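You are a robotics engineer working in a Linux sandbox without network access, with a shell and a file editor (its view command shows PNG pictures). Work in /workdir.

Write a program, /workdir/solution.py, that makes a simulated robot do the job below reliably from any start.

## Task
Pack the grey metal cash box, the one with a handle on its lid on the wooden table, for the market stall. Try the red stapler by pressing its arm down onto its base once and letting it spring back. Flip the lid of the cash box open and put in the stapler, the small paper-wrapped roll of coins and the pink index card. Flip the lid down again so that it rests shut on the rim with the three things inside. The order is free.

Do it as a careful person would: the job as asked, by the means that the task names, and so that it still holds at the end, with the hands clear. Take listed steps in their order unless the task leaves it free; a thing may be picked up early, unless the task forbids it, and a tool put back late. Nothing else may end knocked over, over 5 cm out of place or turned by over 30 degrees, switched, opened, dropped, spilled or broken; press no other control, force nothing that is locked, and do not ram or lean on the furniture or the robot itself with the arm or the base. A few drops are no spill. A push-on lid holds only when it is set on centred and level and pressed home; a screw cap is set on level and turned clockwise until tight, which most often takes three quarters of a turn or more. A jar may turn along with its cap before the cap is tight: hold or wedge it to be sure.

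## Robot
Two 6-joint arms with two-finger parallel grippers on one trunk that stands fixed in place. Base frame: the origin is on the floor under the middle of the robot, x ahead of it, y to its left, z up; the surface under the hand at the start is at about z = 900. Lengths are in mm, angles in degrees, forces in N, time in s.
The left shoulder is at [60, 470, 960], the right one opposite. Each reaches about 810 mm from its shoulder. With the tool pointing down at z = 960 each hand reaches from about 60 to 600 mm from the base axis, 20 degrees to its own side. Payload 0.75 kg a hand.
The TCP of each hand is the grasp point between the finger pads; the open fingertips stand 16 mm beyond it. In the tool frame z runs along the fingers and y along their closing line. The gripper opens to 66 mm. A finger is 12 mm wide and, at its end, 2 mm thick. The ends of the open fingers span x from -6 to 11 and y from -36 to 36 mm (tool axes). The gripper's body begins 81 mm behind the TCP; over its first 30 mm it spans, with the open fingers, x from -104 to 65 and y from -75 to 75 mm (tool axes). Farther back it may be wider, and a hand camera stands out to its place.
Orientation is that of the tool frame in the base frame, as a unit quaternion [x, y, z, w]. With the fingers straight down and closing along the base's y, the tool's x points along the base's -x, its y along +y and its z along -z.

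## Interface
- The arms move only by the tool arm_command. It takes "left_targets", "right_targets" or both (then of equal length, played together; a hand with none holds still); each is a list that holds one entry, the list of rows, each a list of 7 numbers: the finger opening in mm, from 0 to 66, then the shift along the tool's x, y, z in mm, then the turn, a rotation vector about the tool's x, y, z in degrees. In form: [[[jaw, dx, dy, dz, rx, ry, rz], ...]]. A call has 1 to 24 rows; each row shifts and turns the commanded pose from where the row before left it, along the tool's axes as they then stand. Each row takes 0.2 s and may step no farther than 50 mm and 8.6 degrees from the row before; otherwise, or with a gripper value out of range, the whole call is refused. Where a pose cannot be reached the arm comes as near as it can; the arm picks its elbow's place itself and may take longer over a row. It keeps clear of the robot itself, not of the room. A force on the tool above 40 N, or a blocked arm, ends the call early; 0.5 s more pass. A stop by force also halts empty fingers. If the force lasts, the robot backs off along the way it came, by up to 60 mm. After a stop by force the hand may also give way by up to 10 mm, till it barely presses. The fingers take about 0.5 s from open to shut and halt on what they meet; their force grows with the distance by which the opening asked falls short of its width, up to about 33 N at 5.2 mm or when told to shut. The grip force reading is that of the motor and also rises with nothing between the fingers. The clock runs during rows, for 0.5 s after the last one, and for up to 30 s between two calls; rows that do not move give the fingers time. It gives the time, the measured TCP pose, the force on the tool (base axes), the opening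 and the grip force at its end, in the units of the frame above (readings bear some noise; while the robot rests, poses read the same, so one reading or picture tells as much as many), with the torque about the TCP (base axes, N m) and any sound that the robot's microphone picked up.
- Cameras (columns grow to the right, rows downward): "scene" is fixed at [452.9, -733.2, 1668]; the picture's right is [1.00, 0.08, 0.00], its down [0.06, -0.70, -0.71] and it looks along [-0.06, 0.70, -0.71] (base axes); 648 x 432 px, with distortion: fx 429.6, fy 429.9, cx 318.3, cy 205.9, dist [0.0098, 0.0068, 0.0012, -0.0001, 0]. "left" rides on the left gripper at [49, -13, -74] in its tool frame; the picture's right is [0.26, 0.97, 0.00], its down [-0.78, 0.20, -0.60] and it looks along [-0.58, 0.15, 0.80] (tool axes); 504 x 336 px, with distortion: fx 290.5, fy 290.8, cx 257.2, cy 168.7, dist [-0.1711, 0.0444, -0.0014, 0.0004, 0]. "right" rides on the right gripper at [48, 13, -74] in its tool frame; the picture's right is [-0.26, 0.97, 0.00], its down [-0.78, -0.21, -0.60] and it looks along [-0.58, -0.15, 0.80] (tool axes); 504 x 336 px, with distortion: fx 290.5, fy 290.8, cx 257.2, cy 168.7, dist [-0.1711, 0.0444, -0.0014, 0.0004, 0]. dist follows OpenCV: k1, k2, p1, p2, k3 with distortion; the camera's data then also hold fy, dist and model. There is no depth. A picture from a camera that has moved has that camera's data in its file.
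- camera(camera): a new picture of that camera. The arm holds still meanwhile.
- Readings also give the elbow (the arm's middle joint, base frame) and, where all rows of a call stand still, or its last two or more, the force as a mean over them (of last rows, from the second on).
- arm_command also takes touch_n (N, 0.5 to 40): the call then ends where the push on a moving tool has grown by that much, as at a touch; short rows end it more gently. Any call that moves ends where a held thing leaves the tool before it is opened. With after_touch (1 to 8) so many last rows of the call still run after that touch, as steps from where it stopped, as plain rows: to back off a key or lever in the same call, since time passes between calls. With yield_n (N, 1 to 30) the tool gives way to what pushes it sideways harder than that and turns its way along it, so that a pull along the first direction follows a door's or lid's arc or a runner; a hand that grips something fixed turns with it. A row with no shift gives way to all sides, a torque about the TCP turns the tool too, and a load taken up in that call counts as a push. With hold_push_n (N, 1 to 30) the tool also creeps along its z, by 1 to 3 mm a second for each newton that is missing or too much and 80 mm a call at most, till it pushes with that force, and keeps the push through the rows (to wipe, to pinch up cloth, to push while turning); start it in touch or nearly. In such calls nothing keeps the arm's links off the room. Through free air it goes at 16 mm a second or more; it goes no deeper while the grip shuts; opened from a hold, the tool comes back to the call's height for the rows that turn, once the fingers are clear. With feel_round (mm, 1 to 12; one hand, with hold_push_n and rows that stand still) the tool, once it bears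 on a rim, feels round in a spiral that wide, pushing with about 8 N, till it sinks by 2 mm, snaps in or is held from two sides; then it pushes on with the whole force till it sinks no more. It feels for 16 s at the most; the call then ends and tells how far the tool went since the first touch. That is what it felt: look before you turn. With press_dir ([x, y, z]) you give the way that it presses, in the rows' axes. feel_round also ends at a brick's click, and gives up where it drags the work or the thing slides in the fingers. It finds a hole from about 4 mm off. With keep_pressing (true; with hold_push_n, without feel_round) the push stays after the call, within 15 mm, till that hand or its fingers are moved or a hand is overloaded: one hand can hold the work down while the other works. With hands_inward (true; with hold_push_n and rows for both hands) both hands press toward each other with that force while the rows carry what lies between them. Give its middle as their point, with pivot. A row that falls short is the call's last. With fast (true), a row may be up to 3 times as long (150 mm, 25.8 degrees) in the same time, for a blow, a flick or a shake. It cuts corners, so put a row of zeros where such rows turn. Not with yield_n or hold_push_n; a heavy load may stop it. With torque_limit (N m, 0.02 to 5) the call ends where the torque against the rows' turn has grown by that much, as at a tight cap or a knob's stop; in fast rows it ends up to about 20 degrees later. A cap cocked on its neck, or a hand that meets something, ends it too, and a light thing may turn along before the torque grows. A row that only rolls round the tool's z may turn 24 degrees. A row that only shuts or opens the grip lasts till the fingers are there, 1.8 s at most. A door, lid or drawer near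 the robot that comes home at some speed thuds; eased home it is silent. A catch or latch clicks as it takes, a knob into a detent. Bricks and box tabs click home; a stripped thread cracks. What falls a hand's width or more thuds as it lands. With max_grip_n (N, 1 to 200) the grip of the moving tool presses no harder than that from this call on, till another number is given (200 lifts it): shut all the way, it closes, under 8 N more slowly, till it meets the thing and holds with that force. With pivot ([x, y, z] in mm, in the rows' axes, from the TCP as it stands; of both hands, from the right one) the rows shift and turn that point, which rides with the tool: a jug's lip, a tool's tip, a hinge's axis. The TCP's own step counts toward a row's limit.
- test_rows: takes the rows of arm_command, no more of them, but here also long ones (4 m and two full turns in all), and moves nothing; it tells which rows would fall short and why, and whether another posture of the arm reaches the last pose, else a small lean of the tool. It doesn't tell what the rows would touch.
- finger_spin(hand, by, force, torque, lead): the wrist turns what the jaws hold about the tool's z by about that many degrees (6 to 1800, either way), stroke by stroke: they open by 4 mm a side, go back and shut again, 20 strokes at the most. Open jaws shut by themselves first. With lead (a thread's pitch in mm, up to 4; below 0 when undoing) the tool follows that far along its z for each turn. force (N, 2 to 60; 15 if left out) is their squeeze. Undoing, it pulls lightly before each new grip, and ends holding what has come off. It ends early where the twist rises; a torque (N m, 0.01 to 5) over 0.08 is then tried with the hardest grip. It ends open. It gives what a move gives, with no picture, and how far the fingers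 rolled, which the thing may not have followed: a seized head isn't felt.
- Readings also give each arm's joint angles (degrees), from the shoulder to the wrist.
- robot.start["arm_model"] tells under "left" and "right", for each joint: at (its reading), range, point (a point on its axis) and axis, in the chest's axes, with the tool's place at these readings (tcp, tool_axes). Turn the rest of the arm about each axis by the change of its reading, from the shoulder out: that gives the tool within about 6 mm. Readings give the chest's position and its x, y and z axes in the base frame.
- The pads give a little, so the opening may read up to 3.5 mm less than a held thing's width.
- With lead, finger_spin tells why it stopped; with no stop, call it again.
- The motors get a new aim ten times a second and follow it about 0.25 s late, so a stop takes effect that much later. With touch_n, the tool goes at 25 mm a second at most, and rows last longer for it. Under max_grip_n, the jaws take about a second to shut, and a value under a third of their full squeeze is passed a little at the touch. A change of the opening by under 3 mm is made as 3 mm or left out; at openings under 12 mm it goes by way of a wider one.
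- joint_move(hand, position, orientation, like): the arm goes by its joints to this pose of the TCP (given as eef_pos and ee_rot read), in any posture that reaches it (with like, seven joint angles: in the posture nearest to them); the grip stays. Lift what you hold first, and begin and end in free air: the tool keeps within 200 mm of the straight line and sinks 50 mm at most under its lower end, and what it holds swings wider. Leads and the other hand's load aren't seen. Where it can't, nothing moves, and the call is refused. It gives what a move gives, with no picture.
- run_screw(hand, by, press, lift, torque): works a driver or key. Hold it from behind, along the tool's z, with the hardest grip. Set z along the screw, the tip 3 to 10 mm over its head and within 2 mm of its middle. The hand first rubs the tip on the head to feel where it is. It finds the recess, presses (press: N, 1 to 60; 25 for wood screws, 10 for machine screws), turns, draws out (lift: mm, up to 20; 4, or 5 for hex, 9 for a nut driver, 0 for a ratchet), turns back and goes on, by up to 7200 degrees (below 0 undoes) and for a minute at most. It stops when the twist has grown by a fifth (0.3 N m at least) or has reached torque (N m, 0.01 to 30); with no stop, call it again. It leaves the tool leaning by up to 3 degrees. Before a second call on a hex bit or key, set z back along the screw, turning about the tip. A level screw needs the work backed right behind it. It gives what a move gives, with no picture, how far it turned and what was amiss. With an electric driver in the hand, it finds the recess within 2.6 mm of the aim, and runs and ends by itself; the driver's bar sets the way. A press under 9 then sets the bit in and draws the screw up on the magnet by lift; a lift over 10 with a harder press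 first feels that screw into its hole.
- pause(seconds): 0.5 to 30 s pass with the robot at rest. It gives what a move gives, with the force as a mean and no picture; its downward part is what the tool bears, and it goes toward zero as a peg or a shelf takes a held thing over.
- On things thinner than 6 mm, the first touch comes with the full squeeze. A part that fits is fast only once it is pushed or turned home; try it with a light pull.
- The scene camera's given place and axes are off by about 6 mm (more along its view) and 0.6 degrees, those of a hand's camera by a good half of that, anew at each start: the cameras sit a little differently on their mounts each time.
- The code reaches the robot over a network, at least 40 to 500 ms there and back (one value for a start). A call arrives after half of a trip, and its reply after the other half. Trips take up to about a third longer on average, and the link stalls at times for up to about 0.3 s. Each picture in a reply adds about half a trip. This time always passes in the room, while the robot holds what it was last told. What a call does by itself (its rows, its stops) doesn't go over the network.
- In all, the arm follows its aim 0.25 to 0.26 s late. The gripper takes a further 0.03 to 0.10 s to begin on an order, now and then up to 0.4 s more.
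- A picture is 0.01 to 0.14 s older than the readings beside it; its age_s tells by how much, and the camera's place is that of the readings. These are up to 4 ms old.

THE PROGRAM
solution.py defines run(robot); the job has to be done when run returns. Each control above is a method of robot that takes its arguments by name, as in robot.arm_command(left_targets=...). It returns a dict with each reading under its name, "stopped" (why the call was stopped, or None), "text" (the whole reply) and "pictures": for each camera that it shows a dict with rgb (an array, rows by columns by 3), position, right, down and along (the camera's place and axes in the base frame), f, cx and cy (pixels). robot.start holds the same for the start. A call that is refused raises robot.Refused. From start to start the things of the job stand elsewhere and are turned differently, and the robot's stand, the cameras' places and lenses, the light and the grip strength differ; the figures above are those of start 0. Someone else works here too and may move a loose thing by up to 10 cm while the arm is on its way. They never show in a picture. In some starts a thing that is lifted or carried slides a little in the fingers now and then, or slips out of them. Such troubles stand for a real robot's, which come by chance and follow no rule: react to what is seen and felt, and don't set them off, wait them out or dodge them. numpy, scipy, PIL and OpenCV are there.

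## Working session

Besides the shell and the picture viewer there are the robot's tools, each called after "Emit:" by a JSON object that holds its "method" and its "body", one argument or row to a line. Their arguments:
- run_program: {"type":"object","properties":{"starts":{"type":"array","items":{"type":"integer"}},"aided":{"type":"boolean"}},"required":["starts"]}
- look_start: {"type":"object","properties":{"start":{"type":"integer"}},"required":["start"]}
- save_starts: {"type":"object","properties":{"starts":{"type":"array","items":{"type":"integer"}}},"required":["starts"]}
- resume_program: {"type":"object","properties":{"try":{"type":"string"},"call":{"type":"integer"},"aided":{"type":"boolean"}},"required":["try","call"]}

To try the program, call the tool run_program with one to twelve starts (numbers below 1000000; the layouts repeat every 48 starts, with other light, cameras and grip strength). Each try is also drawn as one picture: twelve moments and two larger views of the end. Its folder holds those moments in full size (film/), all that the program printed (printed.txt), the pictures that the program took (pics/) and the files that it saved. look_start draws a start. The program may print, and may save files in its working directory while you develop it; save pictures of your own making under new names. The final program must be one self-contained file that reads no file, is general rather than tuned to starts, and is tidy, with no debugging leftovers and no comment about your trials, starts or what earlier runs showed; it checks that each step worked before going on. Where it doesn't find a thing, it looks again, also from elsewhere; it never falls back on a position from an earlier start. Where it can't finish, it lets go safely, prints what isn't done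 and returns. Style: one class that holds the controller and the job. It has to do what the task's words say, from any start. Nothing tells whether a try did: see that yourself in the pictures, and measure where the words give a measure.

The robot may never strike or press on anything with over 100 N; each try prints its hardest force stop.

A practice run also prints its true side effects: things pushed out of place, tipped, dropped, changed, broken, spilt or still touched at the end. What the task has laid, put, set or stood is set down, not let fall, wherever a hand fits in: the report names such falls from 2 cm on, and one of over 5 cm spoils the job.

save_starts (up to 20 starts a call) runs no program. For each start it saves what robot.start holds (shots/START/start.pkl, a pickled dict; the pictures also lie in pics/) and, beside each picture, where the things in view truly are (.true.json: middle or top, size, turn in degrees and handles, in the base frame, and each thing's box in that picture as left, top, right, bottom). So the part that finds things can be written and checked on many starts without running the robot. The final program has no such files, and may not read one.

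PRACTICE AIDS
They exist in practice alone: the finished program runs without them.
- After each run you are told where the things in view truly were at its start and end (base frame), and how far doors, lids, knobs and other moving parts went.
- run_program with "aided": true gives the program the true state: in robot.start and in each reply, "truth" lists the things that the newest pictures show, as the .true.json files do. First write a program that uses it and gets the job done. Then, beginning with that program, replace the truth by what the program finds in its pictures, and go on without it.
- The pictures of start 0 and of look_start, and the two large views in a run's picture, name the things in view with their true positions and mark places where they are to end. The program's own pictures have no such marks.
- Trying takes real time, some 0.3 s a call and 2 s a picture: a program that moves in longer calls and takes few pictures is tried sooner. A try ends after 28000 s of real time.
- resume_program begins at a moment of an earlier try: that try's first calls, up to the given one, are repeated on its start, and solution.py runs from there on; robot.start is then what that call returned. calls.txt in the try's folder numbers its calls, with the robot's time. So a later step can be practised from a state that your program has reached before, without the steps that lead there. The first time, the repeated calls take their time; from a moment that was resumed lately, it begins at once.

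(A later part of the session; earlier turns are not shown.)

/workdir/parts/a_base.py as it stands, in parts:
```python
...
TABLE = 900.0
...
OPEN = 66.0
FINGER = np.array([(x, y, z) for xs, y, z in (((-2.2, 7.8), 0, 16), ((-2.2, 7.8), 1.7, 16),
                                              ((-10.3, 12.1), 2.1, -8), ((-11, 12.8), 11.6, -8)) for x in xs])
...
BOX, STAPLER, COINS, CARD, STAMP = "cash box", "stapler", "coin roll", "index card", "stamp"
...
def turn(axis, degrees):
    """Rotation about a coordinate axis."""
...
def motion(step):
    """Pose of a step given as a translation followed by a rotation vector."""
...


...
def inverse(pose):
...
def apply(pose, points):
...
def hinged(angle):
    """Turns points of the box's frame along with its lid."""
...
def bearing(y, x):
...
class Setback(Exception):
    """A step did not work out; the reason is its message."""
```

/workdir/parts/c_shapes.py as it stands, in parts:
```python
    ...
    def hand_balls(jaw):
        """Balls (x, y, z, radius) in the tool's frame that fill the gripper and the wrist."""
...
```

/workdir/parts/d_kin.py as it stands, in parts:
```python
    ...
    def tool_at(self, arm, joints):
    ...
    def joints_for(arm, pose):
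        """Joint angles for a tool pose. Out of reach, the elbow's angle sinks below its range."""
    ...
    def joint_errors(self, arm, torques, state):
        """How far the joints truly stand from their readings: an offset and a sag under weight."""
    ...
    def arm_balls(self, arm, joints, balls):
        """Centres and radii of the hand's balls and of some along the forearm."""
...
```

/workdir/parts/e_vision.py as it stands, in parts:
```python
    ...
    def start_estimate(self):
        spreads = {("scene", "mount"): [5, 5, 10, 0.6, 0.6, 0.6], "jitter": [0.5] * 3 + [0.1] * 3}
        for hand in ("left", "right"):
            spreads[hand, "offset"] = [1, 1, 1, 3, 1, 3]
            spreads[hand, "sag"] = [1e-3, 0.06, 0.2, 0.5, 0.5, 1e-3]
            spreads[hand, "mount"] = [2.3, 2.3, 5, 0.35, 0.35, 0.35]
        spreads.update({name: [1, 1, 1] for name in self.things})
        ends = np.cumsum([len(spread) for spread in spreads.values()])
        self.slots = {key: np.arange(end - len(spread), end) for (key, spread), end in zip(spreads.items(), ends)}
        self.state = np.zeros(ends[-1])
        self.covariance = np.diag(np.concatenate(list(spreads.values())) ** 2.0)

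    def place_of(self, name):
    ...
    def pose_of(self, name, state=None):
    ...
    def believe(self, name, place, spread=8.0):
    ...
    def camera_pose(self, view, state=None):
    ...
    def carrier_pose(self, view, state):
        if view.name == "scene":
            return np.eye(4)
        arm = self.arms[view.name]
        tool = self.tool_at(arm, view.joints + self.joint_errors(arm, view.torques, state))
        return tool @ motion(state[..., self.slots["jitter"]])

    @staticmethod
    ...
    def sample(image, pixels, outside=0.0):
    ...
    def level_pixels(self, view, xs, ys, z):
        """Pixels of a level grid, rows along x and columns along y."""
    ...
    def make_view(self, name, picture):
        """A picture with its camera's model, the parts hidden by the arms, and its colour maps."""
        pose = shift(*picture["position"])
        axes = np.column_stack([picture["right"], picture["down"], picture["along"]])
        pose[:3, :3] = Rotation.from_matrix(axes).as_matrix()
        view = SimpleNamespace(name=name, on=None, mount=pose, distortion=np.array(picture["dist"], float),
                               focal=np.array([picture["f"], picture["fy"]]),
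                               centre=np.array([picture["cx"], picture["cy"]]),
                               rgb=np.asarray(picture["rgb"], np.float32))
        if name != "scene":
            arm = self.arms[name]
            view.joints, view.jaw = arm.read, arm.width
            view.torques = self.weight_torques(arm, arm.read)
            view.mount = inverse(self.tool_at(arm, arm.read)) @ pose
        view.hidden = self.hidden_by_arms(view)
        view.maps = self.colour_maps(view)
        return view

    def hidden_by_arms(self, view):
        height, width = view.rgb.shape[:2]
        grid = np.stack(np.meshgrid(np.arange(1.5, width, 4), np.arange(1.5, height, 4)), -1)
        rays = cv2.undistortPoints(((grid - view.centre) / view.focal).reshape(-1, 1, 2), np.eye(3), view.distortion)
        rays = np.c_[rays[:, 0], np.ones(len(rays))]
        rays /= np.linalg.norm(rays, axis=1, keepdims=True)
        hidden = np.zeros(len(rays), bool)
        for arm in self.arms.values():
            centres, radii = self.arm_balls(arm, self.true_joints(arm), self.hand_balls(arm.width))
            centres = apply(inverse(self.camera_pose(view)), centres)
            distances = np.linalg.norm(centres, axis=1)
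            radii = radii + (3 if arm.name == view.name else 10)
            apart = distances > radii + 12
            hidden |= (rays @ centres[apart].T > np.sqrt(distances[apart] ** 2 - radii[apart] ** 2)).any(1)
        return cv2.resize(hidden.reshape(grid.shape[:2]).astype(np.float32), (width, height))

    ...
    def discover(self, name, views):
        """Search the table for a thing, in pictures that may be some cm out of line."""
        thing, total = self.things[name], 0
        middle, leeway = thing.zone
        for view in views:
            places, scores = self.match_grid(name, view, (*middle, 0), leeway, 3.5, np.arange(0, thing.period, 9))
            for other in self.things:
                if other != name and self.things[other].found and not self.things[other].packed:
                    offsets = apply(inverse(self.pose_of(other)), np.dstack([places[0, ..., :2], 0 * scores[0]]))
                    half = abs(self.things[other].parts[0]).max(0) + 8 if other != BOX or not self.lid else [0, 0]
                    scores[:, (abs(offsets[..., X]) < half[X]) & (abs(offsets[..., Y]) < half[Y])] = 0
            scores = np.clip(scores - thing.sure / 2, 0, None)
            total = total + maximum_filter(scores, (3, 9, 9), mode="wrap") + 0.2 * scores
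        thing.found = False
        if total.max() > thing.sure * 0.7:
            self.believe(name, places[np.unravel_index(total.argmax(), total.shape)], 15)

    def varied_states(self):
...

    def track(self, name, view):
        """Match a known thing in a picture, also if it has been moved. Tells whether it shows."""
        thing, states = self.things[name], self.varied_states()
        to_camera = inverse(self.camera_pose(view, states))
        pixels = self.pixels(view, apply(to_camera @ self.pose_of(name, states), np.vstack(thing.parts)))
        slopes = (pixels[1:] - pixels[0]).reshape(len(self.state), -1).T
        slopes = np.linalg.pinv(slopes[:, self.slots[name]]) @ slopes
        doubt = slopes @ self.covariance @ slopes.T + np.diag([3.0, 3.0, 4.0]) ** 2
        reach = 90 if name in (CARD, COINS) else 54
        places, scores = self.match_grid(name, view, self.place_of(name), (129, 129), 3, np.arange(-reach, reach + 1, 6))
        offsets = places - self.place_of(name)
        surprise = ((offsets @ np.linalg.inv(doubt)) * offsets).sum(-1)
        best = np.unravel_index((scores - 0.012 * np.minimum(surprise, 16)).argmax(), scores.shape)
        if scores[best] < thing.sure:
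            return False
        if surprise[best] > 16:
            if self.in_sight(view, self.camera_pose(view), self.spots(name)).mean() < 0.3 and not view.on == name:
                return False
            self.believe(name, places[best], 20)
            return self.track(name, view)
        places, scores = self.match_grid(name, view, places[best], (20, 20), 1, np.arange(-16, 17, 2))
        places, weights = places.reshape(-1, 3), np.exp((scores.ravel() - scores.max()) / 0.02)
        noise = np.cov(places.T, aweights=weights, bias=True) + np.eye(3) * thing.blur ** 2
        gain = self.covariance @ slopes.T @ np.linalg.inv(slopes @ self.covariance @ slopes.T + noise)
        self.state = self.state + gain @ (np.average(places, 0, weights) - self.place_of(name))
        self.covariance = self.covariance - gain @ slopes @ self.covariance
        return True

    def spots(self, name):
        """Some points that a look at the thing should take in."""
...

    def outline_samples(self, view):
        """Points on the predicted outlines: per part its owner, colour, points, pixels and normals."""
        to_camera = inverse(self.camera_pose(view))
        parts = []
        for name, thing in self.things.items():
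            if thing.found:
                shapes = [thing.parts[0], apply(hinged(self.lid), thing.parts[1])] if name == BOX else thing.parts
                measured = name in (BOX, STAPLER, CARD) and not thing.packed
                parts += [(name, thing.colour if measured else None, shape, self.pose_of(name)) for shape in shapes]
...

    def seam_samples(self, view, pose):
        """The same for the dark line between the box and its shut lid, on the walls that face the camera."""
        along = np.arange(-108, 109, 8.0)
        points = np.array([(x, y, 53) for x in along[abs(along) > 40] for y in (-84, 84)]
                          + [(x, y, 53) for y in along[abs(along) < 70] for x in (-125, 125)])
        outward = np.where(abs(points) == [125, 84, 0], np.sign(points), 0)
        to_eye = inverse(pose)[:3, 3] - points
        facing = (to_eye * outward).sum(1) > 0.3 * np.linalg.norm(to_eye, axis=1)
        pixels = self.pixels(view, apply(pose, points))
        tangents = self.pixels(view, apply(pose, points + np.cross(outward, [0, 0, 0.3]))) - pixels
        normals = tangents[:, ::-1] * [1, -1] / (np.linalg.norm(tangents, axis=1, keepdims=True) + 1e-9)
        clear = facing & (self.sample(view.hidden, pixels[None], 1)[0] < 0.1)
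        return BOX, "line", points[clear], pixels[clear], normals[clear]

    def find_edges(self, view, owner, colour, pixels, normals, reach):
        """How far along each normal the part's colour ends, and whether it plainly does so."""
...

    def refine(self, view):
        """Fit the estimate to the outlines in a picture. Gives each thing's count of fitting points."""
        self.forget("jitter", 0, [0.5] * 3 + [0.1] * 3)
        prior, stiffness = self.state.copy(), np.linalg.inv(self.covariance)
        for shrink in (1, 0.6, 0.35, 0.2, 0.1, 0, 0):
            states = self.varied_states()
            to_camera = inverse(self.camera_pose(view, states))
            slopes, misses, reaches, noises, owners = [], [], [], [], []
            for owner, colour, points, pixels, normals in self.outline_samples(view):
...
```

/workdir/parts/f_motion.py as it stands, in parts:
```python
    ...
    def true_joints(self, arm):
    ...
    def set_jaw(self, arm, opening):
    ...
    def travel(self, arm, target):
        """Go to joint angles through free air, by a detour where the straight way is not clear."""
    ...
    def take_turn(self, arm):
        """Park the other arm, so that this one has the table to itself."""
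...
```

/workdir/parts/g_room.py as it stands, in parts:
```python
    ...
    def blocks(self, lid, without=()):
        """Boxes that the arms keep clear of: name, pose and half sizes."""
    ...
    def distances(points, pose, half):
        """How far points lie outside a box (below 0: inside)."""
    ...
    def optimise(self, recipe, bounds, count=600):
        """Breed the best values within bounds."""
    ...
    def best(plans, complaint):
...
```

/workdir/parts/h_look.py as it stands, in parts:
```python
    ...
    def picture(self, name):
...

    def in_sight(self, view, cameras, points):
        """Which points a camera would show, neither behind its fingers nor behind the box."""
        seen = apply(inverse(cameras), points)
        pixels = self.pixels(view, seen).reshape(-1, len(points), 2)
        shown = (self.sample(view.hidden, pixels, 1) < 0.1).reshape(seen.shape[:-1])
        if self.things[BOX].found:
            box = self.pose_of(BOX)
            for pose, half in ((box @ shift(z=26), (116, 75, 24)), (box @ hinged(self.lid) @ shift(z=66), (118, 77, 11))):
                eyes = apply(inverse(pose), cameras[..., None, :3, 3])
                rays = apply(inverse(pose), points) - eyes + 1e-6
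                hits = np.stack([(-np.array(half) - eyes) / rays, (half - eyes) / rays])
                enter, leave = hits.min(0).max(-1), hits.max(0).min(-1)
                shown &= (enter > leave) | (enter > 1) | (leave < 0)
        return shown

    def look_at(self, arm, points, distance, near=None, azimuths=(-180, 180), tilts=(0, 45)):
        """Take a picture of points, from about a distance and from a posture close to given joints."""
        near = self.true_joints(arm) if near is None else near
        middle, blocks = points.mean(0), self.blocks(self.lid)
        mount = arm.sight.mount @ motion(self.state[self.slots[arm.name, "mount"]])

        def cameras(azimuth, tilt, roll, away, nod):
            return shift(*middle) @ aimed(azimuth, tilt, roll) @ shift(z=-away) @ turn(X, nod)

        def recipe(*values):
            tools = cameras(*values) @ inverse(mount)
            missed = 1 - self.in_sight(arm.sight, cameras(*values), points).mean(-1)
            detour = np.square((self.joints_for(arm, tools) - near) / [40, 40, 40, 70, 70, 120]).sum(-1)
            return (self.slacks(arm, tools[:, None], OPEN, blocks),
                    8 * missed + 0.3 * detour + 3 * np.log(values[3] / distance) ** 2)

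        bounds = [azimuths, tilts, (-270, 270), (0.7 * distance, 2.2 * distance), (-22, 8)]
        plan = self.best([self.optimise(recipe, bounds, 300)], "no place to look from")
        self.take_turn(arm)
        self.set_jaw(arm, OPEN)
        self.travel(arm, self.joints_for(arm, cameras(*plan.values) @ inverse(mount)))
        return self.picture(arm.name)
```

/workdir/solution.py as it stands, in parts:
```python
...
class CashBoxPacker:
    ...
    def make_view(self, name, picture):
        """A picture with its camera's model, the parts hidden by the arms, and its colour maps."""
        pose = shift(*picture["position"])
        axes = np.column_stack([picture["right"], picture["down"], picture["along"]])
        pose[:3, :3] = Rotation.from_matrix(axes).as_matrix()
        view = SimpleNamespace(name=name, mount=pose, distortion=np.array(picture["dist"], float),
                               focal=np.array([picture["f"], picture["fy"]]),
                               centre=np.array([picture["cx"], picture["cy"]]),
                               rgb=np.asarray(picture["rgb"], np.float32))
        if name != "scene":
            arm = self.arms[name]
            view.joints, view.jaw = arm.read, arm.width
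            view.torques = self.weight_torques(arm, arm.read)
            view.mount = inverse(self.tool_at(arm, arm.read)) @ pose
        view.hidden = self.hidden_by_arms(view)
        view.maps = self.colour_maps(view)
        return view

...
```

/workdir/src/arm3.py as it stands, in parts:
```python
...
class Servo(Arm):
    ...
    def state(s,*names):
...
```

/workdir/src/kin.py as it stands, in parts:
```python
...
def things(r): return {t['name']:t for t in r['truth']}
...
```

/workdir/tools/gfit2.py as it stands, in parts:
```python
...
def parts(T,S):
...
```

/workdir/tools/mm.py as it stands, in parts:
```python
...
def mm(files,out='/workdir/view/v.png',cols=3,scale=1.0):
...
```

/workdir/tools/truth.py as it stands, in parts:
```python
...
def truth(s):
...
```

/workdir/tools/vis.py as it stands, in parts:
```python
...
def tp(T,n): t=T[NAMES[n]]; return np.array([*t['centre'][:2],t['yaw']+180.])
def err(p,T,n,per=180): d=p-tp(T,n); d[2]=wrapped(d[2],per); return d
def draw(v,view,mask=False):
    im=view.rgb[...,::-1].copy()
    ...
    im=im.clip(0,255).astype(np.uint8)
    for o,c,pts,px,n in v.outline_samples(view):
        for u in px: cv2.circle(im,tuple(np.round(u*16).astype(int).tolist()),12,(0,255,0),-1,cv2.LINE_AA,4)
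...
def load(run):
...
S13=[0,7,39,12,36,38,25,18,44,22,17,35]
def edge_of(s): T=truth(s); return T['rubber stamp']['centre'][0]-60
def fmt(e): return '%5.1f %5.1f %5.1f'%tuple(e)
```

View /workdir/view/v.png

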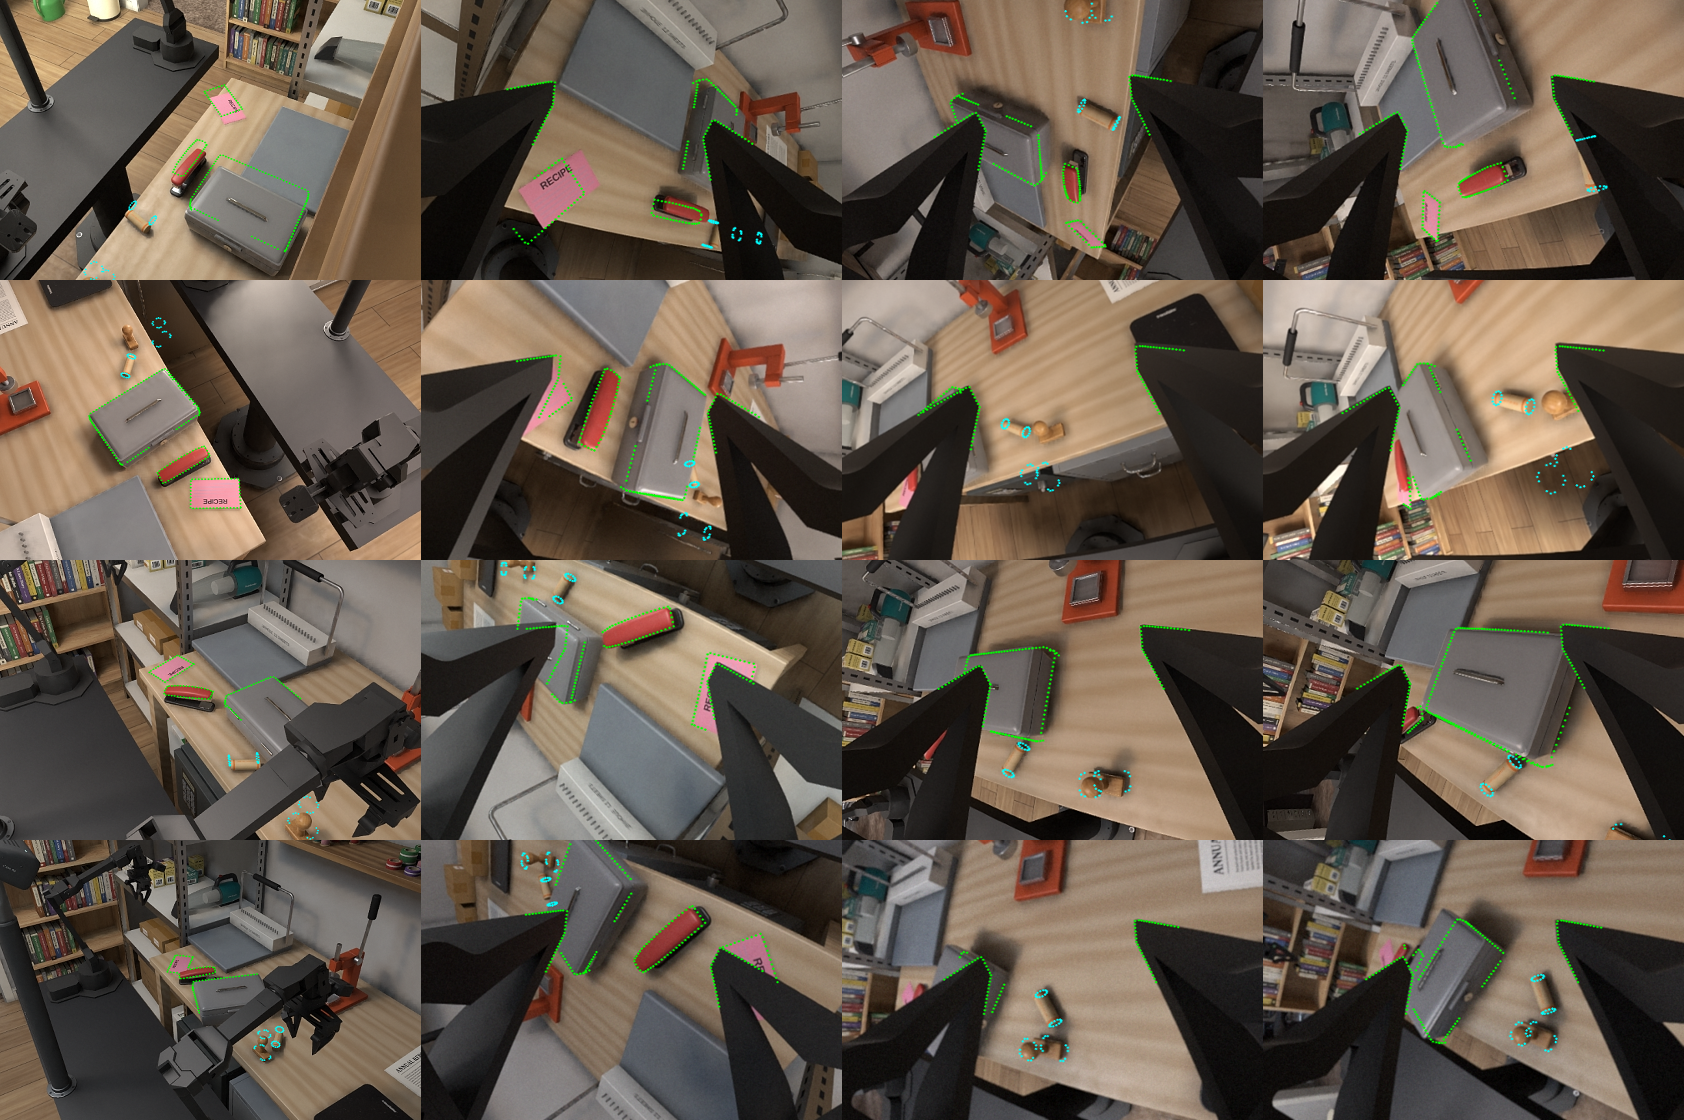

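```bash
cd /workdir; python3 - <<'E'
s=open('parts/e_vision.py').read()
a=s.index("    def outline_samples("); b=s.index("    def seam_samples(")
s=s[:a]+'''    def outline_of(self, view, pose, shape, least_spacing):
        """Points along a convex part's outline, their pixels and their outward normals."""
        x, y, z = apply(pose, shape).mean(0)
        facing = apply(turn(X, bearing(y, np.hypot(x, z))) @ turn(Y, -bearing(x, z)) @ pose, shape)
        if facing[:, Z].min() < 10 or z < 0:
            return None
        hull = cv2.convexHull((1000 * facing[:, :2] / facing[:, 2:]).astype(np.float32), returnPoints=False)
        hull = shape[np.r_[hull[:, 0], hull[0]]]
        lengths = np.r_[0, np.cumsum(np.linalg.norm(np.diff(hull, axis=0), axis=1))]
        spacing = max(np.linalg.norm([x, y, z]) * 5 / view.focal[0], least_spacing)
        marks = np.arange(0, lengths[-1] - 0.3, spacing)[:, None] + [0, 0.3]
        points = np.stack([np.interp(marks, lengths, column) for column in hull.T], -1)
        return self.with_normals(view, pose, points[:, 0], points[:, 1])

    def with_normals(self, view, pose, points, neighbours):
        pixels = self.pixels(view, apply(pose, points))
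        tangents = self.pixels(view, apply(pose, neighbours)) - pixels
        return points, pixels, tangents[:, ::-1] * [1, -1] / (np.linalg.norm(tangents, axis=1, keepdims=True) + 1e-9)

    def finger_samples(self, view):
        """Outlines of the fingertips: per part its owner (none), colour, points, pixels and normals."""
        pose = inverse(self.camera_pose(view)) @ self.carrier_pose(view, self.state)
        outlines = [self.outline_of(view, pose, (FINGER + [0, view.jaw / 2, 0]) * [1, side, 1], 1.5) for side in (1, -1)]
        return [(None, "dark", *(part[outline[0][:, Z] > -4] for part in outline)) for outline in outlines]

    def thing_samples(self, view):
        """The same for the things, as far as nothing else stands before or behind their outlines."""
        to_camera = inverse(self.camera_pose(view))
        cover, outlines = view.hidden.copy(), []
        for name, thing in self.things.items():
            shapes = [thing.parts[0], apply(hinged(self.lid), thing.parts[1])] if name == BOX else thing.parts
            for shape in shapes if thing.found else []:
                outline = self.outline_of(view, to_camera @ self.pose_of(name), shape, 4)
                if outline is not None:
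                    cv2.fillPoly(cover, [np.round(outline[1]).astype(np.int32)], 1.0)
                    if name in (BOX, STAPLER, CARD) and not thing.packed:
                        outlines.append((name, outline))
        samples = []
        for name, (points, pixels, normals) in outlines:
            clear = self.sample(cover, (pixels + 3 * normals)[None], 1)[0] < 0.1
            clear &= (points[:, Z] > 30) | (name != BOX)
            samples.append((name, self.things[name].colour, points[clear], pixels[clear], normals[clear]))
        if self.things[BOX].found and not self.lid:
            samples.append(self.seam_samples(view, to_camera @ self.pose_of(BOX)))
        return [sample for sample in samples if len(sample[2])]

'''+s[b:]
a=s.index("        pixels = self.pixels(view, apply(pose, points))\n        tangents = self.pixels(view, apply(pose, points + np.cross"); b=s.index("        clear = facing &")
s=s[:a]+"        points, pixels, normals = self.with_normals(view, pose, points, points + np.cross(outward, [0, 0, 0.3]))\n"+s[b:]
a=s.index("    def refine(")
s=s[:a]+'''    def refine(self, views, samples_of):
        """Fit the estimate to the outlines in pictures."""
        prior, stiffness = self.state.copy(), np.linalg.inv(self.covariance)
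        for shrink in (1, 0.7, 0.45, 0.3, 0.15, 0, 0):
            states, found = self.varied_states(), []
            for view in views:
                to_camera = inverse(self.camera_pose(view, states))
                for owner, colour, points, pixels, normals in samples_of(view):
                    pose = self.pose_of(owner, states) if owner else self.carrier_pose(view, states)
                    seen = apply(to_camera @ pose, points)
                    slopes = ((self.pixels(view, seen[1:]) - pixels) * normals).sum(-1).T / 1e-3
                    spread = np.sqrt(((slopes @ self.covariance) * slopes).sum(1))
                    reach = np.clip(shrink * np.minimum(3 * spread, 40), 3, 5 if colour == "line" else None)
                    miss, plain = self.find_edges(view, owner, colour, pixels, normals, reach)
                    noise = np.hypot(1.2, view.focal[0] / seen[0, :, Z]) * (1.5 if colour == "grey" else 1)
                    found.append(np.c_[miss, reach, noise, slopes][plain])
            if sum(map(len, found)) < 12:
                self.state = prior
                return
            found = np.vstack(found)
            (misses, reaches, noises), slopes, change = found[:, :3].T, found[:, 3:], np.zeros(len(prior))
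            for scale in (1, 0.5, 0.3, 0.2, 0.2):
                left = misses - slopes @ change
                weights = 1 / (noises ** 2 + (reaches / 4) ** 2) / (1 + (left / (scale * reaches + 0.3)) ** 2)
                information = stiffness + slopes.T @ (slopes * weights[:, None])
                pull = slopes.T @ (weights * misses) + stiffness @ (prior - self.state)
                change = np.linalg.solve(information, pull)
            self.state = self.state + change
        self.covariance = np.linalg.inv(information)

    def fit_fingers(self, arm, views):
        """Find how a hand's camera truly sits, from the fingertips: they are dark in every picture."""
        own = [view for view in views if view.name == arm.name] + [arm.sight]
        arm.sight.maps["dark"] = np.min([view.maps["dark"] for view in own], 0)
        self.refine([arm.sight], self.finger_samples)
        for view in own:
            view.hidden = self.hidden_by_arms(view)

'''
s=s.replace(''', "jitter": [0.5] * 3 + [0.1] * 3}''','}')
s=s.replace('''        tool = self.tool_at(arm, view.joints + self.joint_errors(arm, view.torques, state))
        return tool @ motion(state[..., self.slots["jitter"]])
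''','''        return self.tool_at(arm, view.joints + self.joint_errors(arm, view.torques, state))
''')
s=s.replace("        view.hidden = self.hidden_by_arms(view)\n        view.maps","        view.arms = [(arm, self.true_joints(arm), arm.width) for arm in self.arms.values()]\n        view.hidden = self.hidden_by_arms(view)\n        view.maps")
s=s.replace('''        for arm in self.arms.values():
            centres, radii = self.arm_balls(arm, self.true_joints(arm), self.hand_balls(arm.width))
            centres = apply(inverse(self.camera_pose(view)), centres)
''','''        for arm, joints, jaw in view.arms:
            if arm.name == view.name:
                joints = view.joints + self.joint_errors(arm, view.torques, self.state)
            centres, radii = self.arm_balls(arm, joints, self.hand_balls(jaw))
            centres = apply(inverse(self.camera_pose(view)), centres)
''')
s=s.replace("radii + (3 if arm.name","radii + (2 if arm.name")
open('parts/e_vision.py','w').write(s)
s=open('tools/vis.py').read().replace("v.outline_samples(view)","v.thing_samples(view)+(v.finger_samples(view) if view.name!='scene' and view.jaw>60 else [])"); open('tools/vis.py','w').write(s)
E
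cat > tools/t_sur.py <<'E'
from vis import *
ims=[]
for s in S13:
    p,allv=load(f'013_start{s}'); T=truth(s); t0=time.time(); views=[allv[i] for i in(0,1,2,4,5,6)]; out='%2d'%s
    for a in p.arms.values(): p.fit_fingers(a,views)
    for n in (CARD,STAPLER,COINS,BOX):
        p.discover(n,views); out+=' '+''.join('x' if p.things[n].found and p.track(n,w) else '-' for w in views)
    out+=' '.join(' %2d'%np.hypot(*err(p.place_of(n),T,n)[:2]) for n in (CARD,STAPLER,COINS,BOX))
    p.refine(views,p.thing_samples)
    print(out,'|',' | '.join(fmt(err(p.place_of(n),T,n,360 if n==STAPLER else 180)) for n in (CARD,STAPLER,COINS,BOX)),'%.0fs'%(time.time()-t0))
    if s in (7,12,36,39): ims+=[draw(p,allv[i]) for i in(2,3,6,7)]
mm(ims,cols=4,scale=.65)
E
cd tools; python3 t_sur.py
```

```text
 0 xxx--x x-x-xx x--xx- x--xxx  9  12   3   7 |  -1.1   4.7   0.0 |   1.0   3.9   0.3 |   0.9   2.6  -1.0 |   0.9   3.6  -0.0 3s
 7 xxx-xx xxx-xx x-xxx- x-xxxx 13   8   8   9 |  -6.5  -5.7  -0.2 |  -7.0  -3.1   0.2 |  -6.8  -3.9   0.3 |  -7.9  -1.8  -0.3 3s
39 xxx--- xxx--x xxx-xx xxx--x  3   3   4   2 |  -1.1  -0.2   0.0 |  -1.2  -1.0   0.6 |   0.4  -0.2  -0.7 |  -0.6   0.3   0.4 3s
12 xxx--- xxx--- -xx-xx xxx-xx  6   7   2   2 |  -8.8  -2.2   0.7 |  -7.8  -2.6  -0.2 |  -4.5  -2.1   2.1 |  -5.0  -0.5   0.1 3s
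36 xx---- xxx--- x-x-xx x-x--x  9   4   9   7 |   2.2  -6.5  -0.5 |   0.9  -5.3   0.0 |   0.7  -7.0  -1.2 |  -0.1  -5.0  -0.2 2s
38 xxx-xx xxx-xx x-xxxx x--xxx  5   7   6   3 |  -5.5  -1.9   0.2 |  -4.3  -3.0   0.8 |  -2.5  -4.7  -0.9 |  -4.6   1.0   0.1 2s
25 xxx-xx xxx--x x--xxx xx-xxx  5   3   2   1 |  -3.5  -3.1   0.3 |  -2.8  -3.4   0.1 |  -3.9  -4.6   1.3 |  -1.5  -3.9   0.5 2s
18 xx---- xxx--- x-x-xx xxx--x  8   6  12   4 |   0.7  -1.8  -0.4 |   1.8  -1.6  -0.3 |  -1.0  -4.1   0.5 |   0.5  -2.1   0.0 3s
44 xxx-xx xxx-xx x---xx x---xx  2   5   1   2 |  -2.4   0.7   0.8 |  -1.3  -0.6  -0.5 |  -1.0  -1.1   1.5 |   0.4   0.9   0.4 2s
22 x-x--x x-x-xx x--xxx x--xxx  3   6   3   2 |  -2.0  -3.9  -0.0 |  -2.0  -2.5   0.6 |  -2.3  -1.3  -1.2 |  -2.3  -1.2  -0.0 3s
17 xx--xx xxx-xx x-xxxx xxx-xx  3   3   0   4 |  -1.5  -2.9  -0.4 |  -2.2  -3.5  -1.0 |  -2.5  -0.8  -3.3 |  -2.1  -4.1  -0.5 3s
35 xxx--x xxx--x x---xx x---xx  3   2   4   3 |  -4.0   1.8   0.6 |  -3.9   1.9  -0.3 |  -2.1  -0.4  -0.3 |  -3.2   2.1   0.0 4s
```

```bash
cd /workdir/tools; cat > t_pri.py <<'E'
from vis import *
R=[];ims=[];prof=[]
for s in S13:
    p,views=load(f'013_start{s}'); T=truth(s)
    for a in p.arms.values(): p.fit_fingers(a,views)
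    for n in (CARD,STAPLER,COINS,BOX):
        p.believe(n,tp(T,n),.5)
    for n in (CARD,STAPLER,COINS,BOX):
        for w in views: p.track(n,w)
    p.refine(views,p.thing_samples)
    for h in p.arms: R.append(np.r_[p.state[p.slots[h,'offset']],p.state[p.slots[h,'sag']]])
    out='%2d edge %d:'%(s,edge_of(s)); row=[]
    for w in views[1:]:
        C=p.camera_pose(w); xs=np.arange(220,480.,1); ys=np.arange(-500,420,5.); px=p.level_pixels(w,xs,ys,TABLE)
        L=p.sample(w.maps['light'],px); ok=p.sample(w.hidden,px,1)<.1; L[~ok]=np.nan
        ok=np.linalg.norm(np.dstack(np.broadcast_arrays(xs[:,None]-C[0,3],ys[None]-C[1,3])),axis=2)<260; L[~ok]=np.nan
        G=L[6:]-L[:-6]; n=np.isfinite(G).sum(1); G[n<15]=0; g=np.nanpercentile(G,35,axis=1); i=g.argmax(); out+=' [cx%4d %4d %.2f]'%(C[0,3]-edge_of(s),xs[i]+3-edge_of(s),g[i])
    print(out)
    eye=[]
    for w in views:
        B=p.pose_of(BOX); C=p.camera_pose(w); e=apply(inverse(B),C[None,:3,3])[0]; sd=np.sign(e[1])
        g=np.stack(np.broadcast_arrays(np.arange(-110,110,.8)[None],sd*82.,np.arange(70,5,-.8)[:,None]),-1); px=p.pixels(w,apply(inverse(C)@B,g))
        if p.sample(w.hidden,px,1)[30:70,100:175].max()<.1: eye.append(((abs(e[1])-84)/np.linalg.norm(e-[0,sd*84,28])**2*w.focal[0],p.sample(w.rgb,px)[...,::-1],sd))
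    eye.sort(key=lambda a:-a[0])
    for q,im,sd in (eye+[(0,np.zeros((82,275,3)),0)]*3)[:3]:
        im=(im*1.3).clip(0,255).astype(np.uint8).copy(); cv2.putText(im,'%d %d %.2f'%(s,sd,q),(2,12),0,.45,(0,255,255)); ims.append(im)
R=np.array(R); print(R.mean(0).round(2).tolist(),R.std(0).round(2).tolist())
cv2.imwrite('/workdir/view/v.png',np.vstack([np.hstack(ims[i:i+6]) for i in range(0,36,6)]))
E
python3 t_pri.py 2>&1 | grep -v -i warn
```

```text
 0 edge 290: [cx -14   -1 1.41] [cx -30   -3 1.34] [cx 104  -39 1.92] [cx-110   -7 0.63] [cx -74   -2 0.39] [cx -34   -2 1.23] [cx 113  -47 1.95]
 7 edge 340: [cx -79   -5 0.77] [cx  32    0 1.53] [cx  65  -92 1.71] [cx-122  -37 0.20] [cx -89  -29 0.24] [cx  56   -1 0.86] [cx  73  -93 1.13]
39 edge 390: [cx-173  -14 0.82] [cx -25   -2 1.10] [cx  16 -141 1.57] [cx-170    1 0.20] [cx-117   -5 0.24] [cx  -5    0 1.14] [cx  11 -143 1.90]
12 edge 290: [cx -62   -8 0.39] [cx -48   -3 0.94] [cx 107  -41 1.84] [cx -43  -10 0.40] [cx 134    2 0.90] [cx 165    2 2.33] [cx 151  -26 2.12]
36 edge 290: [cx -11   -1 1.58] [cx -58   -3 1.20] [cx 109  -39 1.87] [cx -58  -35 0.42] [cx 146    1 0.67] [cx 137  -53 1.47] [cx 177  -16 1.82]
38 edge 290: [cx -32   -4 1.36] [cx  68    0 1.38] [cx 108  -46 1.69] [cx -75   -3 0.25] [cx -28   -4 0.59] [cx -30   -3 1.18] [cx 112  -46 1.80]
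25 edge 390: [cx-169  -90 0.12] [cx -25   -1 1.09] [cx   1 -142 1.60] [cx-119   -5 0.30] [cx-180  -12 0.83] [cx-106   -9 1.02] [cx  13 -140 1.85]
18 edge 290: [cx -33   -2 1.20] [cx  74    0 0.53] [cx 109  -44 1.93] [cx -49  -30 0.49] [cx 148    1 1.00] [cx 164   92 0.04] [cx 166  -22 0.81]
44 edge 390: [cx-131  -70 0.15] [cx -46   -3 0.86] [cx   6 -146 1.65] [cx-160   -8 0.25] [cx  43    0 1.12] [cx  -6 -167 0.05] [cx  47 -132 1.88]
22 edge 290: [cx -13   39 0.03] [cx -43  151 0.06] [cx 108  -36 1.83] [cx  99  -59 1.78] [cx -23   -2 0.89] [cx -54   -4 0.92] [cx 114  -44 1.71]
17 edge 340: [cx-103   -7 0.71] [cx  22    0 1.72] [cx  62  -94 1.85] [cx-120   -2 0.28] [cx-100  -68 0.42] [cx -71   -2 0.31] [cx  64  -93 1.98]
35 edge 340: [cx -89  -40 0.12] [cx  22   -2 1.35] [cx  63  -94 1.49] [cx-117  -31 0.20] [cx  92   -1 1.25] [cx   0   -1 1.13] [cx  92  -81 2.12]
[-0.01, 0.33, -0.02, 0.09, -0.07, 0.2, -0.0, -0.0, -0.02, 0.04, 0.07, -0.0] [0.58, 0.72, 0.4, 1.77, 1.11, 1.5, 0.0, 0.03, 0.08, 0.25, 0.23, 0.0]
```

View /workdir/view/v.png

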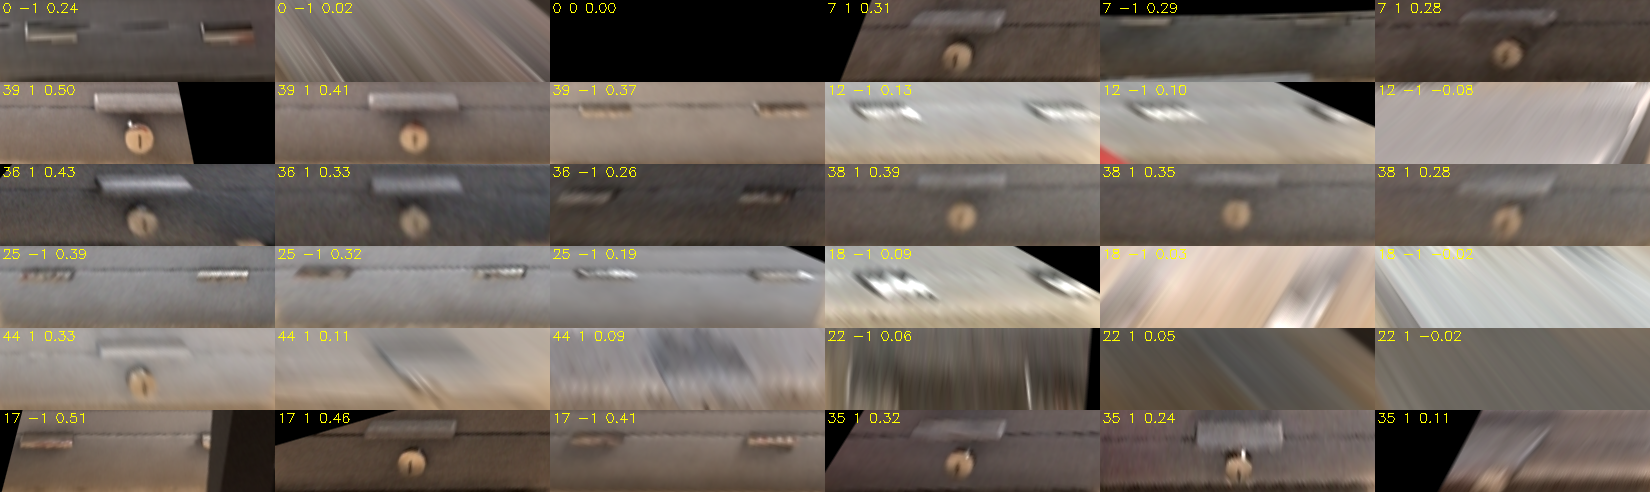

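```bash
cd /workdir; python3 - <<'E'
s=open('parts/h_look.py').read()
a=s.index("    def in_sight("); b=s.index("    def look_at(")
s=s[:a]+'''    def in_sight(self, view, cameras, points):
        """Which points a camera would show, neither behind an arm nor behind the things."""
        seen = apply(inverse(cameras), points)
        pixels = self.pixels(view, seen).reshape(-1, len(points), 2)
        shown = (self.sample(view.hidden, pixels, 1) < 0.1).reshape(seen.shape[:-1])
        for name, pose, half in self.blocks(self.lid):
            outside = self.distances(points, pose, half) > 10
            if name == BOX or name == "lid" or name in self.things and outside.all():
                eyes = apply(inverse(pose), cameras[..., None, :3, 3])
                rays = apply(inverse(pose), points) - eyes + 1e-6
                hits = np.stack([(-np.array(half) - eyes) / rays, (half - eyes) / rays])
                enter, leave = hits.min(0).max(-1), hits.max(0).min(-1)
                shown &= (enter > leave) | (enter > 0.97) | (leave < 0)
        return shown

'''+s[b:]
s=s.replace("def look_at(self, arm, points, distance, near=None, azimuths=(-180, 180), tilts=(0, 45)):\n        \"\"\"Take a picture of points, from about a distance and from a posture close to given joints.\"\"\"",
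"def plan_look(self, arm, points, distance, near=None, azimuths=(-180, 180), tilts=(0, 45)):\n        \"\"\"Joints for a picture of points, from about a distance and if possible close to given joints.\"\"\"")
a=s.index("        plan = self.best([self.optimise(recipe, bounds, 300)]")
s=s[:a]+'''        plan = self.optimise(recipe, bounds, 300)
        plan.arm, plan.joints = arm, self.joints_for(arm, cameras(*plan.values) @ inverse(mount))
        return plan

    def look(self, *plans):
        """Carry out the best of some planned looks."""
        plan = self.best(plans, "there is no place to look from")
        self.take_turn(plan.arm)
        self.set_jaw(plan.arm, OPEN)
        self.travel(plan.arm, plan.joints)
        return self.picture(plan.arm.name)

    def observe(self, view, wanted=None):
        """Bring the estimate up to date with a picture. Tells whether the wanted thing shows in it."""
        for key, slots in self.slots.items():
            drift = 1.0 if key in self.things else 0.04 if key[1] == "offset" else 0
            self.covariance[slots, slots] += (3 * drift if key == wanted else drift) ** 2
        names = [name for name, thing in self.things.items() if thing.found and name != wanted and not thing.packed]
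        shown = wanted is not None and self.track(wanted, view, True)
        for name in names:
            if name != STAMP and self.in_sight(view, self.camera_pose(view), self.spots(name)).mean() > 0.3:
                self.track(name, view)
        self.refine([view], self.thing_samples)
        return shown

    def find(self, arm, name, near=None):
        """Have a close look at a thing before handling it, and search for it if it is gone."""
        if self.things[name].found:
            for distance in (340, 420) if name == BOX else (190, 330):
                if self.observe(self.look(self.plan_look(arm, self.spots(name), distance, near)), name):
                    return
        self.rediscover(name)
        raise Setback(f"the {name} was not where it had been")

    def scan(self):
        """Pictures of the whole front of the table, from somewhat different places each time."""
        for hand, middles in (("left", (310, 90)), ("right", (-420, -230, -40))):
            for middle in middles:
                points = np.array([(x, middle + y, TABLE + 20) for x in np.linspace(290, 690 - abs(middle) / 3, 6)
                                   for y in np.linspace(-170, 170, 6)])
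                yield self.look(self.plan_look(self.arms[hand], points + self.random.normal(0, 10, 3), 380, tilts=(0, 35)))

    def rediscover(self, name):
        self.things[name].found = False
        views = []
        for view in self.scan():
            self.observe(view)
            views.append(view)
        self.discover(name, views + [self.picture("scene")])
        if not self.things[name].found:
            raise Setback(f"the {name} is nowhere to be seen")
        for view in views:
            self.track(name, view)
        if name == BOX:
            self.find_front(views)

    def measure_edge(self, arm, y, extra=np.zeros((0, 3)), wanted=None):
        """Find the table's front edge from above, where its wood ends against the darker room below."""
        xs = (self.edge - 25, self.edge + 25) if self.edge else (280, 400)
        points = np.vstack([[(x, y + along, TABLE) for x in xs for along in (-110, -55, 0, 55, 110)], extra])
        view = self.look(self.plan_look(arm, points, 230 if self.edge else 320, None, (125, 235), (16, 40)))
        shown = self.observe(view, wanted)
        eye = self.camera_pose(view)[:3, 3]
        xs = np.arange(self.edge - 25, self.edge + 25) if self.edge else np.arange(240.0, eye[X] + 30)
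        pixels = self.level_pixels(view, xs, y + np.arange(-200, 200, 4.0), TABLE)
        light, clear = self.sample(view.maps["light"], pixels), self.sample(view.hidden, pixels, 1) < 0.1
        rises = np.array([np.percentile((after - before)[usable], 40) if usable.sum() > 15 else 0
                          for before, after, usable in zip(light, light[6:], clear[:-6] & clear[6:])])
        if rises.max() < 0.15:
            raise Setback("the table's edge does not show")
        last = np.flatnonzero(rises >= min(0.3, rises.max()))[-1]
        weights = np.clip(rises, 0, None) ** 2 * (abs(np.arange(len(rises)) - last + 2) < 8)
        self.edge = np.average(xs[3:-3], weights=weights)
        return shown

    def lock_contrast(self, view):
        """The long side of the box that faces a camera (+1 or -1), and how its middle stands out, if it shows."""
        box, camera = self.pose_of(BOX), self.camera_pose(view)
        eye = (inverse(box) @ camera)[:3, 3]
        side = np.sign(eye[Y])
        points = apply(box, np.array([(middle + x, side * 84, 28 + z) for middle in (-26, 0, 26)
                                      for x in (-6, -3, 3, 6) for z in (-4, 0, 4)]))
        sharpness = view.focal[0] * (abs(eye[Y]) - 84) / np.square(eye - [0, side * 84, 28]).sum()
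        if sharpness < 0.25 or not self.in_sight(view, camera, points).all():
            return side, None
        colours = np.log(self.sample(view.rgb, self.pixels(view, apply(inverse(camera), points))[None])[0] + 6)
        left, middle, right = np.median(colours.reshape(3, -1, 3), axis=1)
        return side, min(np.linalg.norm(middle - left), np.linalg.norm(middle - right))

    def find_front(self, views):
        """Turn the box's frame so that its y points to the side with the lock."""
        for _ in range(4):
            votes = [side * np.clip(contrast / 0.14 - 1, -1, 1)
                     for side, contrast in map(self.lock_contrast, views) if contrast is not None]
            if abs(sum(votes)) > 0.55:
                self.state[self.slots[BOX][2]] += 180 * (sum(votes) < 0)
                return
            yaw = self.place_of(BOX)[2]
            wall = np.array([(x, 86, z) for x in (-60, -30, 0, 30, 60) for z in (20, 50)])
            views = views + [self.look(*(
                self.plan_look(arm, apply(self.pose_of(BOX), wall * [1, side, 1]), 280, None,
                               (yaw - 90 * side - 35, yaw - 90 * side + 35), (35, 65))
                for arm in self.arms.values() for side in (1, -1)))]
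            self.observe(views[-1], BOX)
        raise Setback("the front of the cash box cannot be told from its back")

    def survey(self):
        """Find the things and the table's edge, and the errors of the arms and cameras along with them."""
        views = [self.picture("scene"), *self.scan()]
        for arm in self.arms.values():
            self.fit_fingers(arm, views)
        for name in (CARD, STAPLER, COINS, BOX):
            self.discover(name, views)
            for view in views if self.things[name].found else []:
                self.track(name, view)
        self.refine(views, self.thing_samples)
        if self.things[CARD].found:
            self.left_end = self.place_of(CARD)[Y] + 70
        self.measure_edge(self.arms["right"], -150)
        self.discover(STAMP, views)
        for view in views if self.things[STAMP].found else []:
            self.track(STAMP, view)
        if self.things[BOX].found:
            self.find_front(views)

'''
open('parts/h_look.py','w').write(s)
s=open('parts/e_vision.py').read()
s=s.replace("def track(self, name, view):","def track(self, name, view, aimed_at=False):").replace("view = SimpleNamespace(name=name, on=None, mount=pose,","view = SimpleNamespace(name=name, mount=pose,")
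s=s.replace("            if self.in_sight(view, self.camera_pose(view), self.spots(name)).mean() < 0.3 and not view.on == name:\n","            if not aimed_at and scores[best] < 1.5 * thing.sure:\n")
s=s.replace("            scores = np.clip(scores - thing.sure / 2, 0, None)\n","            scores = np.clip(scores - thing.sure / 2, 0, None) * (places[..., X] > (self.edge or 0))\n")
s=s.replace('''spreads[hand, "offset"] = [1, 1, 1, 3, 1, 3]''','''spreads[hand, "offset"] = [0.8, 1, 0.8, 2.5, 1.3, 2.5]''').replace("[1e-3, 0.06, 0.2, 0.5, 0.5, 1e-3]","[1e-3, 0.04, 0.15, 0.4, 0.4, 1e-3]")
open('parts/e_vision.py','w').write(s)
E
cat > tools/t_sur.py <<'E'
from vis import *
for s in S13:
    p,allv=load(f'013_start{s}'); T=truth(s); views=[allv[i] for i in(0,1,2,4,5,6)]; out='%2d'%s
    p.picture=lambda n:views[0]; p.scan=lambda:views[1:]; p.plan_look=lambda *a:0; p.look=lambda *a:allv[7]
    try: p.survey()
    except Setback as e: out+=' '+str(e)[:12]
    e1=p.edge-edge_of(s)-err(p.place_of(BOX),T,BOX)[0]; p.edge=None; p.look=lambda *a:allv[3]; p.measure_edge(0,260); e2=p.edge-edge_of(s)-err(p.place_of(CARD),T,CARD)[0]
    print(out,'edge %.1f %.1f'%(e1,e2),'|',' | '.join(fmt(err(p.place_of(n),T,n,360 if n in(BOX,STAPLER) else 180)) for n in (CARD,STAPLER,COINS,BOX,STAMP)),[(int(a*np.cos(np.radians(err(p.place_of(BOX),T,BOX,360)[2]))*1.1),round(float(b),2)) for a,b in map(p.lock_contrast,allv) if b is not None])
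E
cd tools; python3 t_sur.py
```

```text
 0 the front of edge -1.0 1.2 |   0.7   6.9   0.1 |   1.0   6.6   0.8 |   4.1   4.5  -0.7 |   3.5   6.1   0.5 |   5.5  10.4   4.1 []
 7 edge -0.2 1.2 |  -2.8  -2.4  -0.6 |  -4.6  -1.2  -0.0 |  -5.6  -2.5   0.0 |  -5.3  -2.1  -0.7 | -18.3  -1.4 -30.4 [(-1, 0.01), (-1, 0.05), (1, 0.68), (1, 0.78), (1, 0.68)]
39 edge 3.5 -0.7 |  -3.7  -3.1  -0.2 |  -4.2  -3.7   0.1 |  -2.6  -2.3  -0.8 |  -2.9  -3.2   0.7 | -90.6  30.8 -64.4 [(1, 0.45), (1, 0.67), (1, 0.59), (-1, 0.01)]
12 the front of edge -25.8 -39.8 |  -6.6  -1.9   0.8 |  -6.0  -3.1   0.1 |  -3.0  -3.6   0.2 |  -4.7  -0.9 -179.5 |   1.3  -4.8  10.1 []
36 edge -15.2 1.4 |  -1.2  -4.0   0.0 |  -1.4  -4.4   0.4 |  -0.6  -5.8  -0.5 |  -1.4  -5.3   0.0 |   4.8 -12.5  -5.7 [(-1, 0.03), (1, 0.88), (1, 0.84)]
38 edge 0.5 1.2 |  -4.1   0.4   0.3 |  -2.8  -1.2   1.7 |  -1.6  -3.2  -0.8 |  -2.3   1.4   0.4 | -88.3 113.4   7.4 [(1, 0.53), (1, 0.58), (1, 0.4)]
25 edge -0.2 -144.8 |   1.8  -3.2   0.0 |   0.6  -5.3  -0.9 |  -1.8  -6.5   1.1 |   0.6  -6.7   0.1 | -11.7 -10.4  -7.2 [(-1, 0.05), (-1, 0.01)]
18 the front of edge -22.0 -45.0 |   1.1  -3.5  -0.4 |   0.8  -2.0  -0.4 |  -0.3  -4.8   1.0 |   0.7  -5.2 -179.1 |   7.5 -11.3  -9.6 []
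44 the front of edge -0.8 -147.2 |   1.6   0.9   0.7 |   1.2   0.6  -0.0 |  -0.5  -0.7   1.6 |   0.9  -0.0   0.2 |   1.1   0.7 -18.1 [(1, 0.21)]
22 the front of edge 2.6 -35.7 |  -6.9  -1.9   0.0 |  -3.8  -2.2   0.7 |  -3.3   0.4   0.1 |  -5.2  -0.9 179.9 |  -0.6   9.1  14.5 []
17 edge -0.3 0.5 |  -0.7  -1.9  -0.5 |  -1.6  -0.8  -0.5 |  -0.7  -0.8  -2.1 |   0.6  -1.9  -0.1 | -120.2  48.0 -24.5 [(-1, 0.01), (-1, 0.01), (-1, 0.01), (1, 0.77), (1, 0.42), (1, 0.76)]
35 edge 1.3 -91.3 |  -5.2   3.1   0.5 |  -4.9   2.6  -0.7 |  -3.6   0.3   0.4 |  -4.4   2.3  -0.1 |  -1.7   0.6  18.5 [(1, 0.66)]
```

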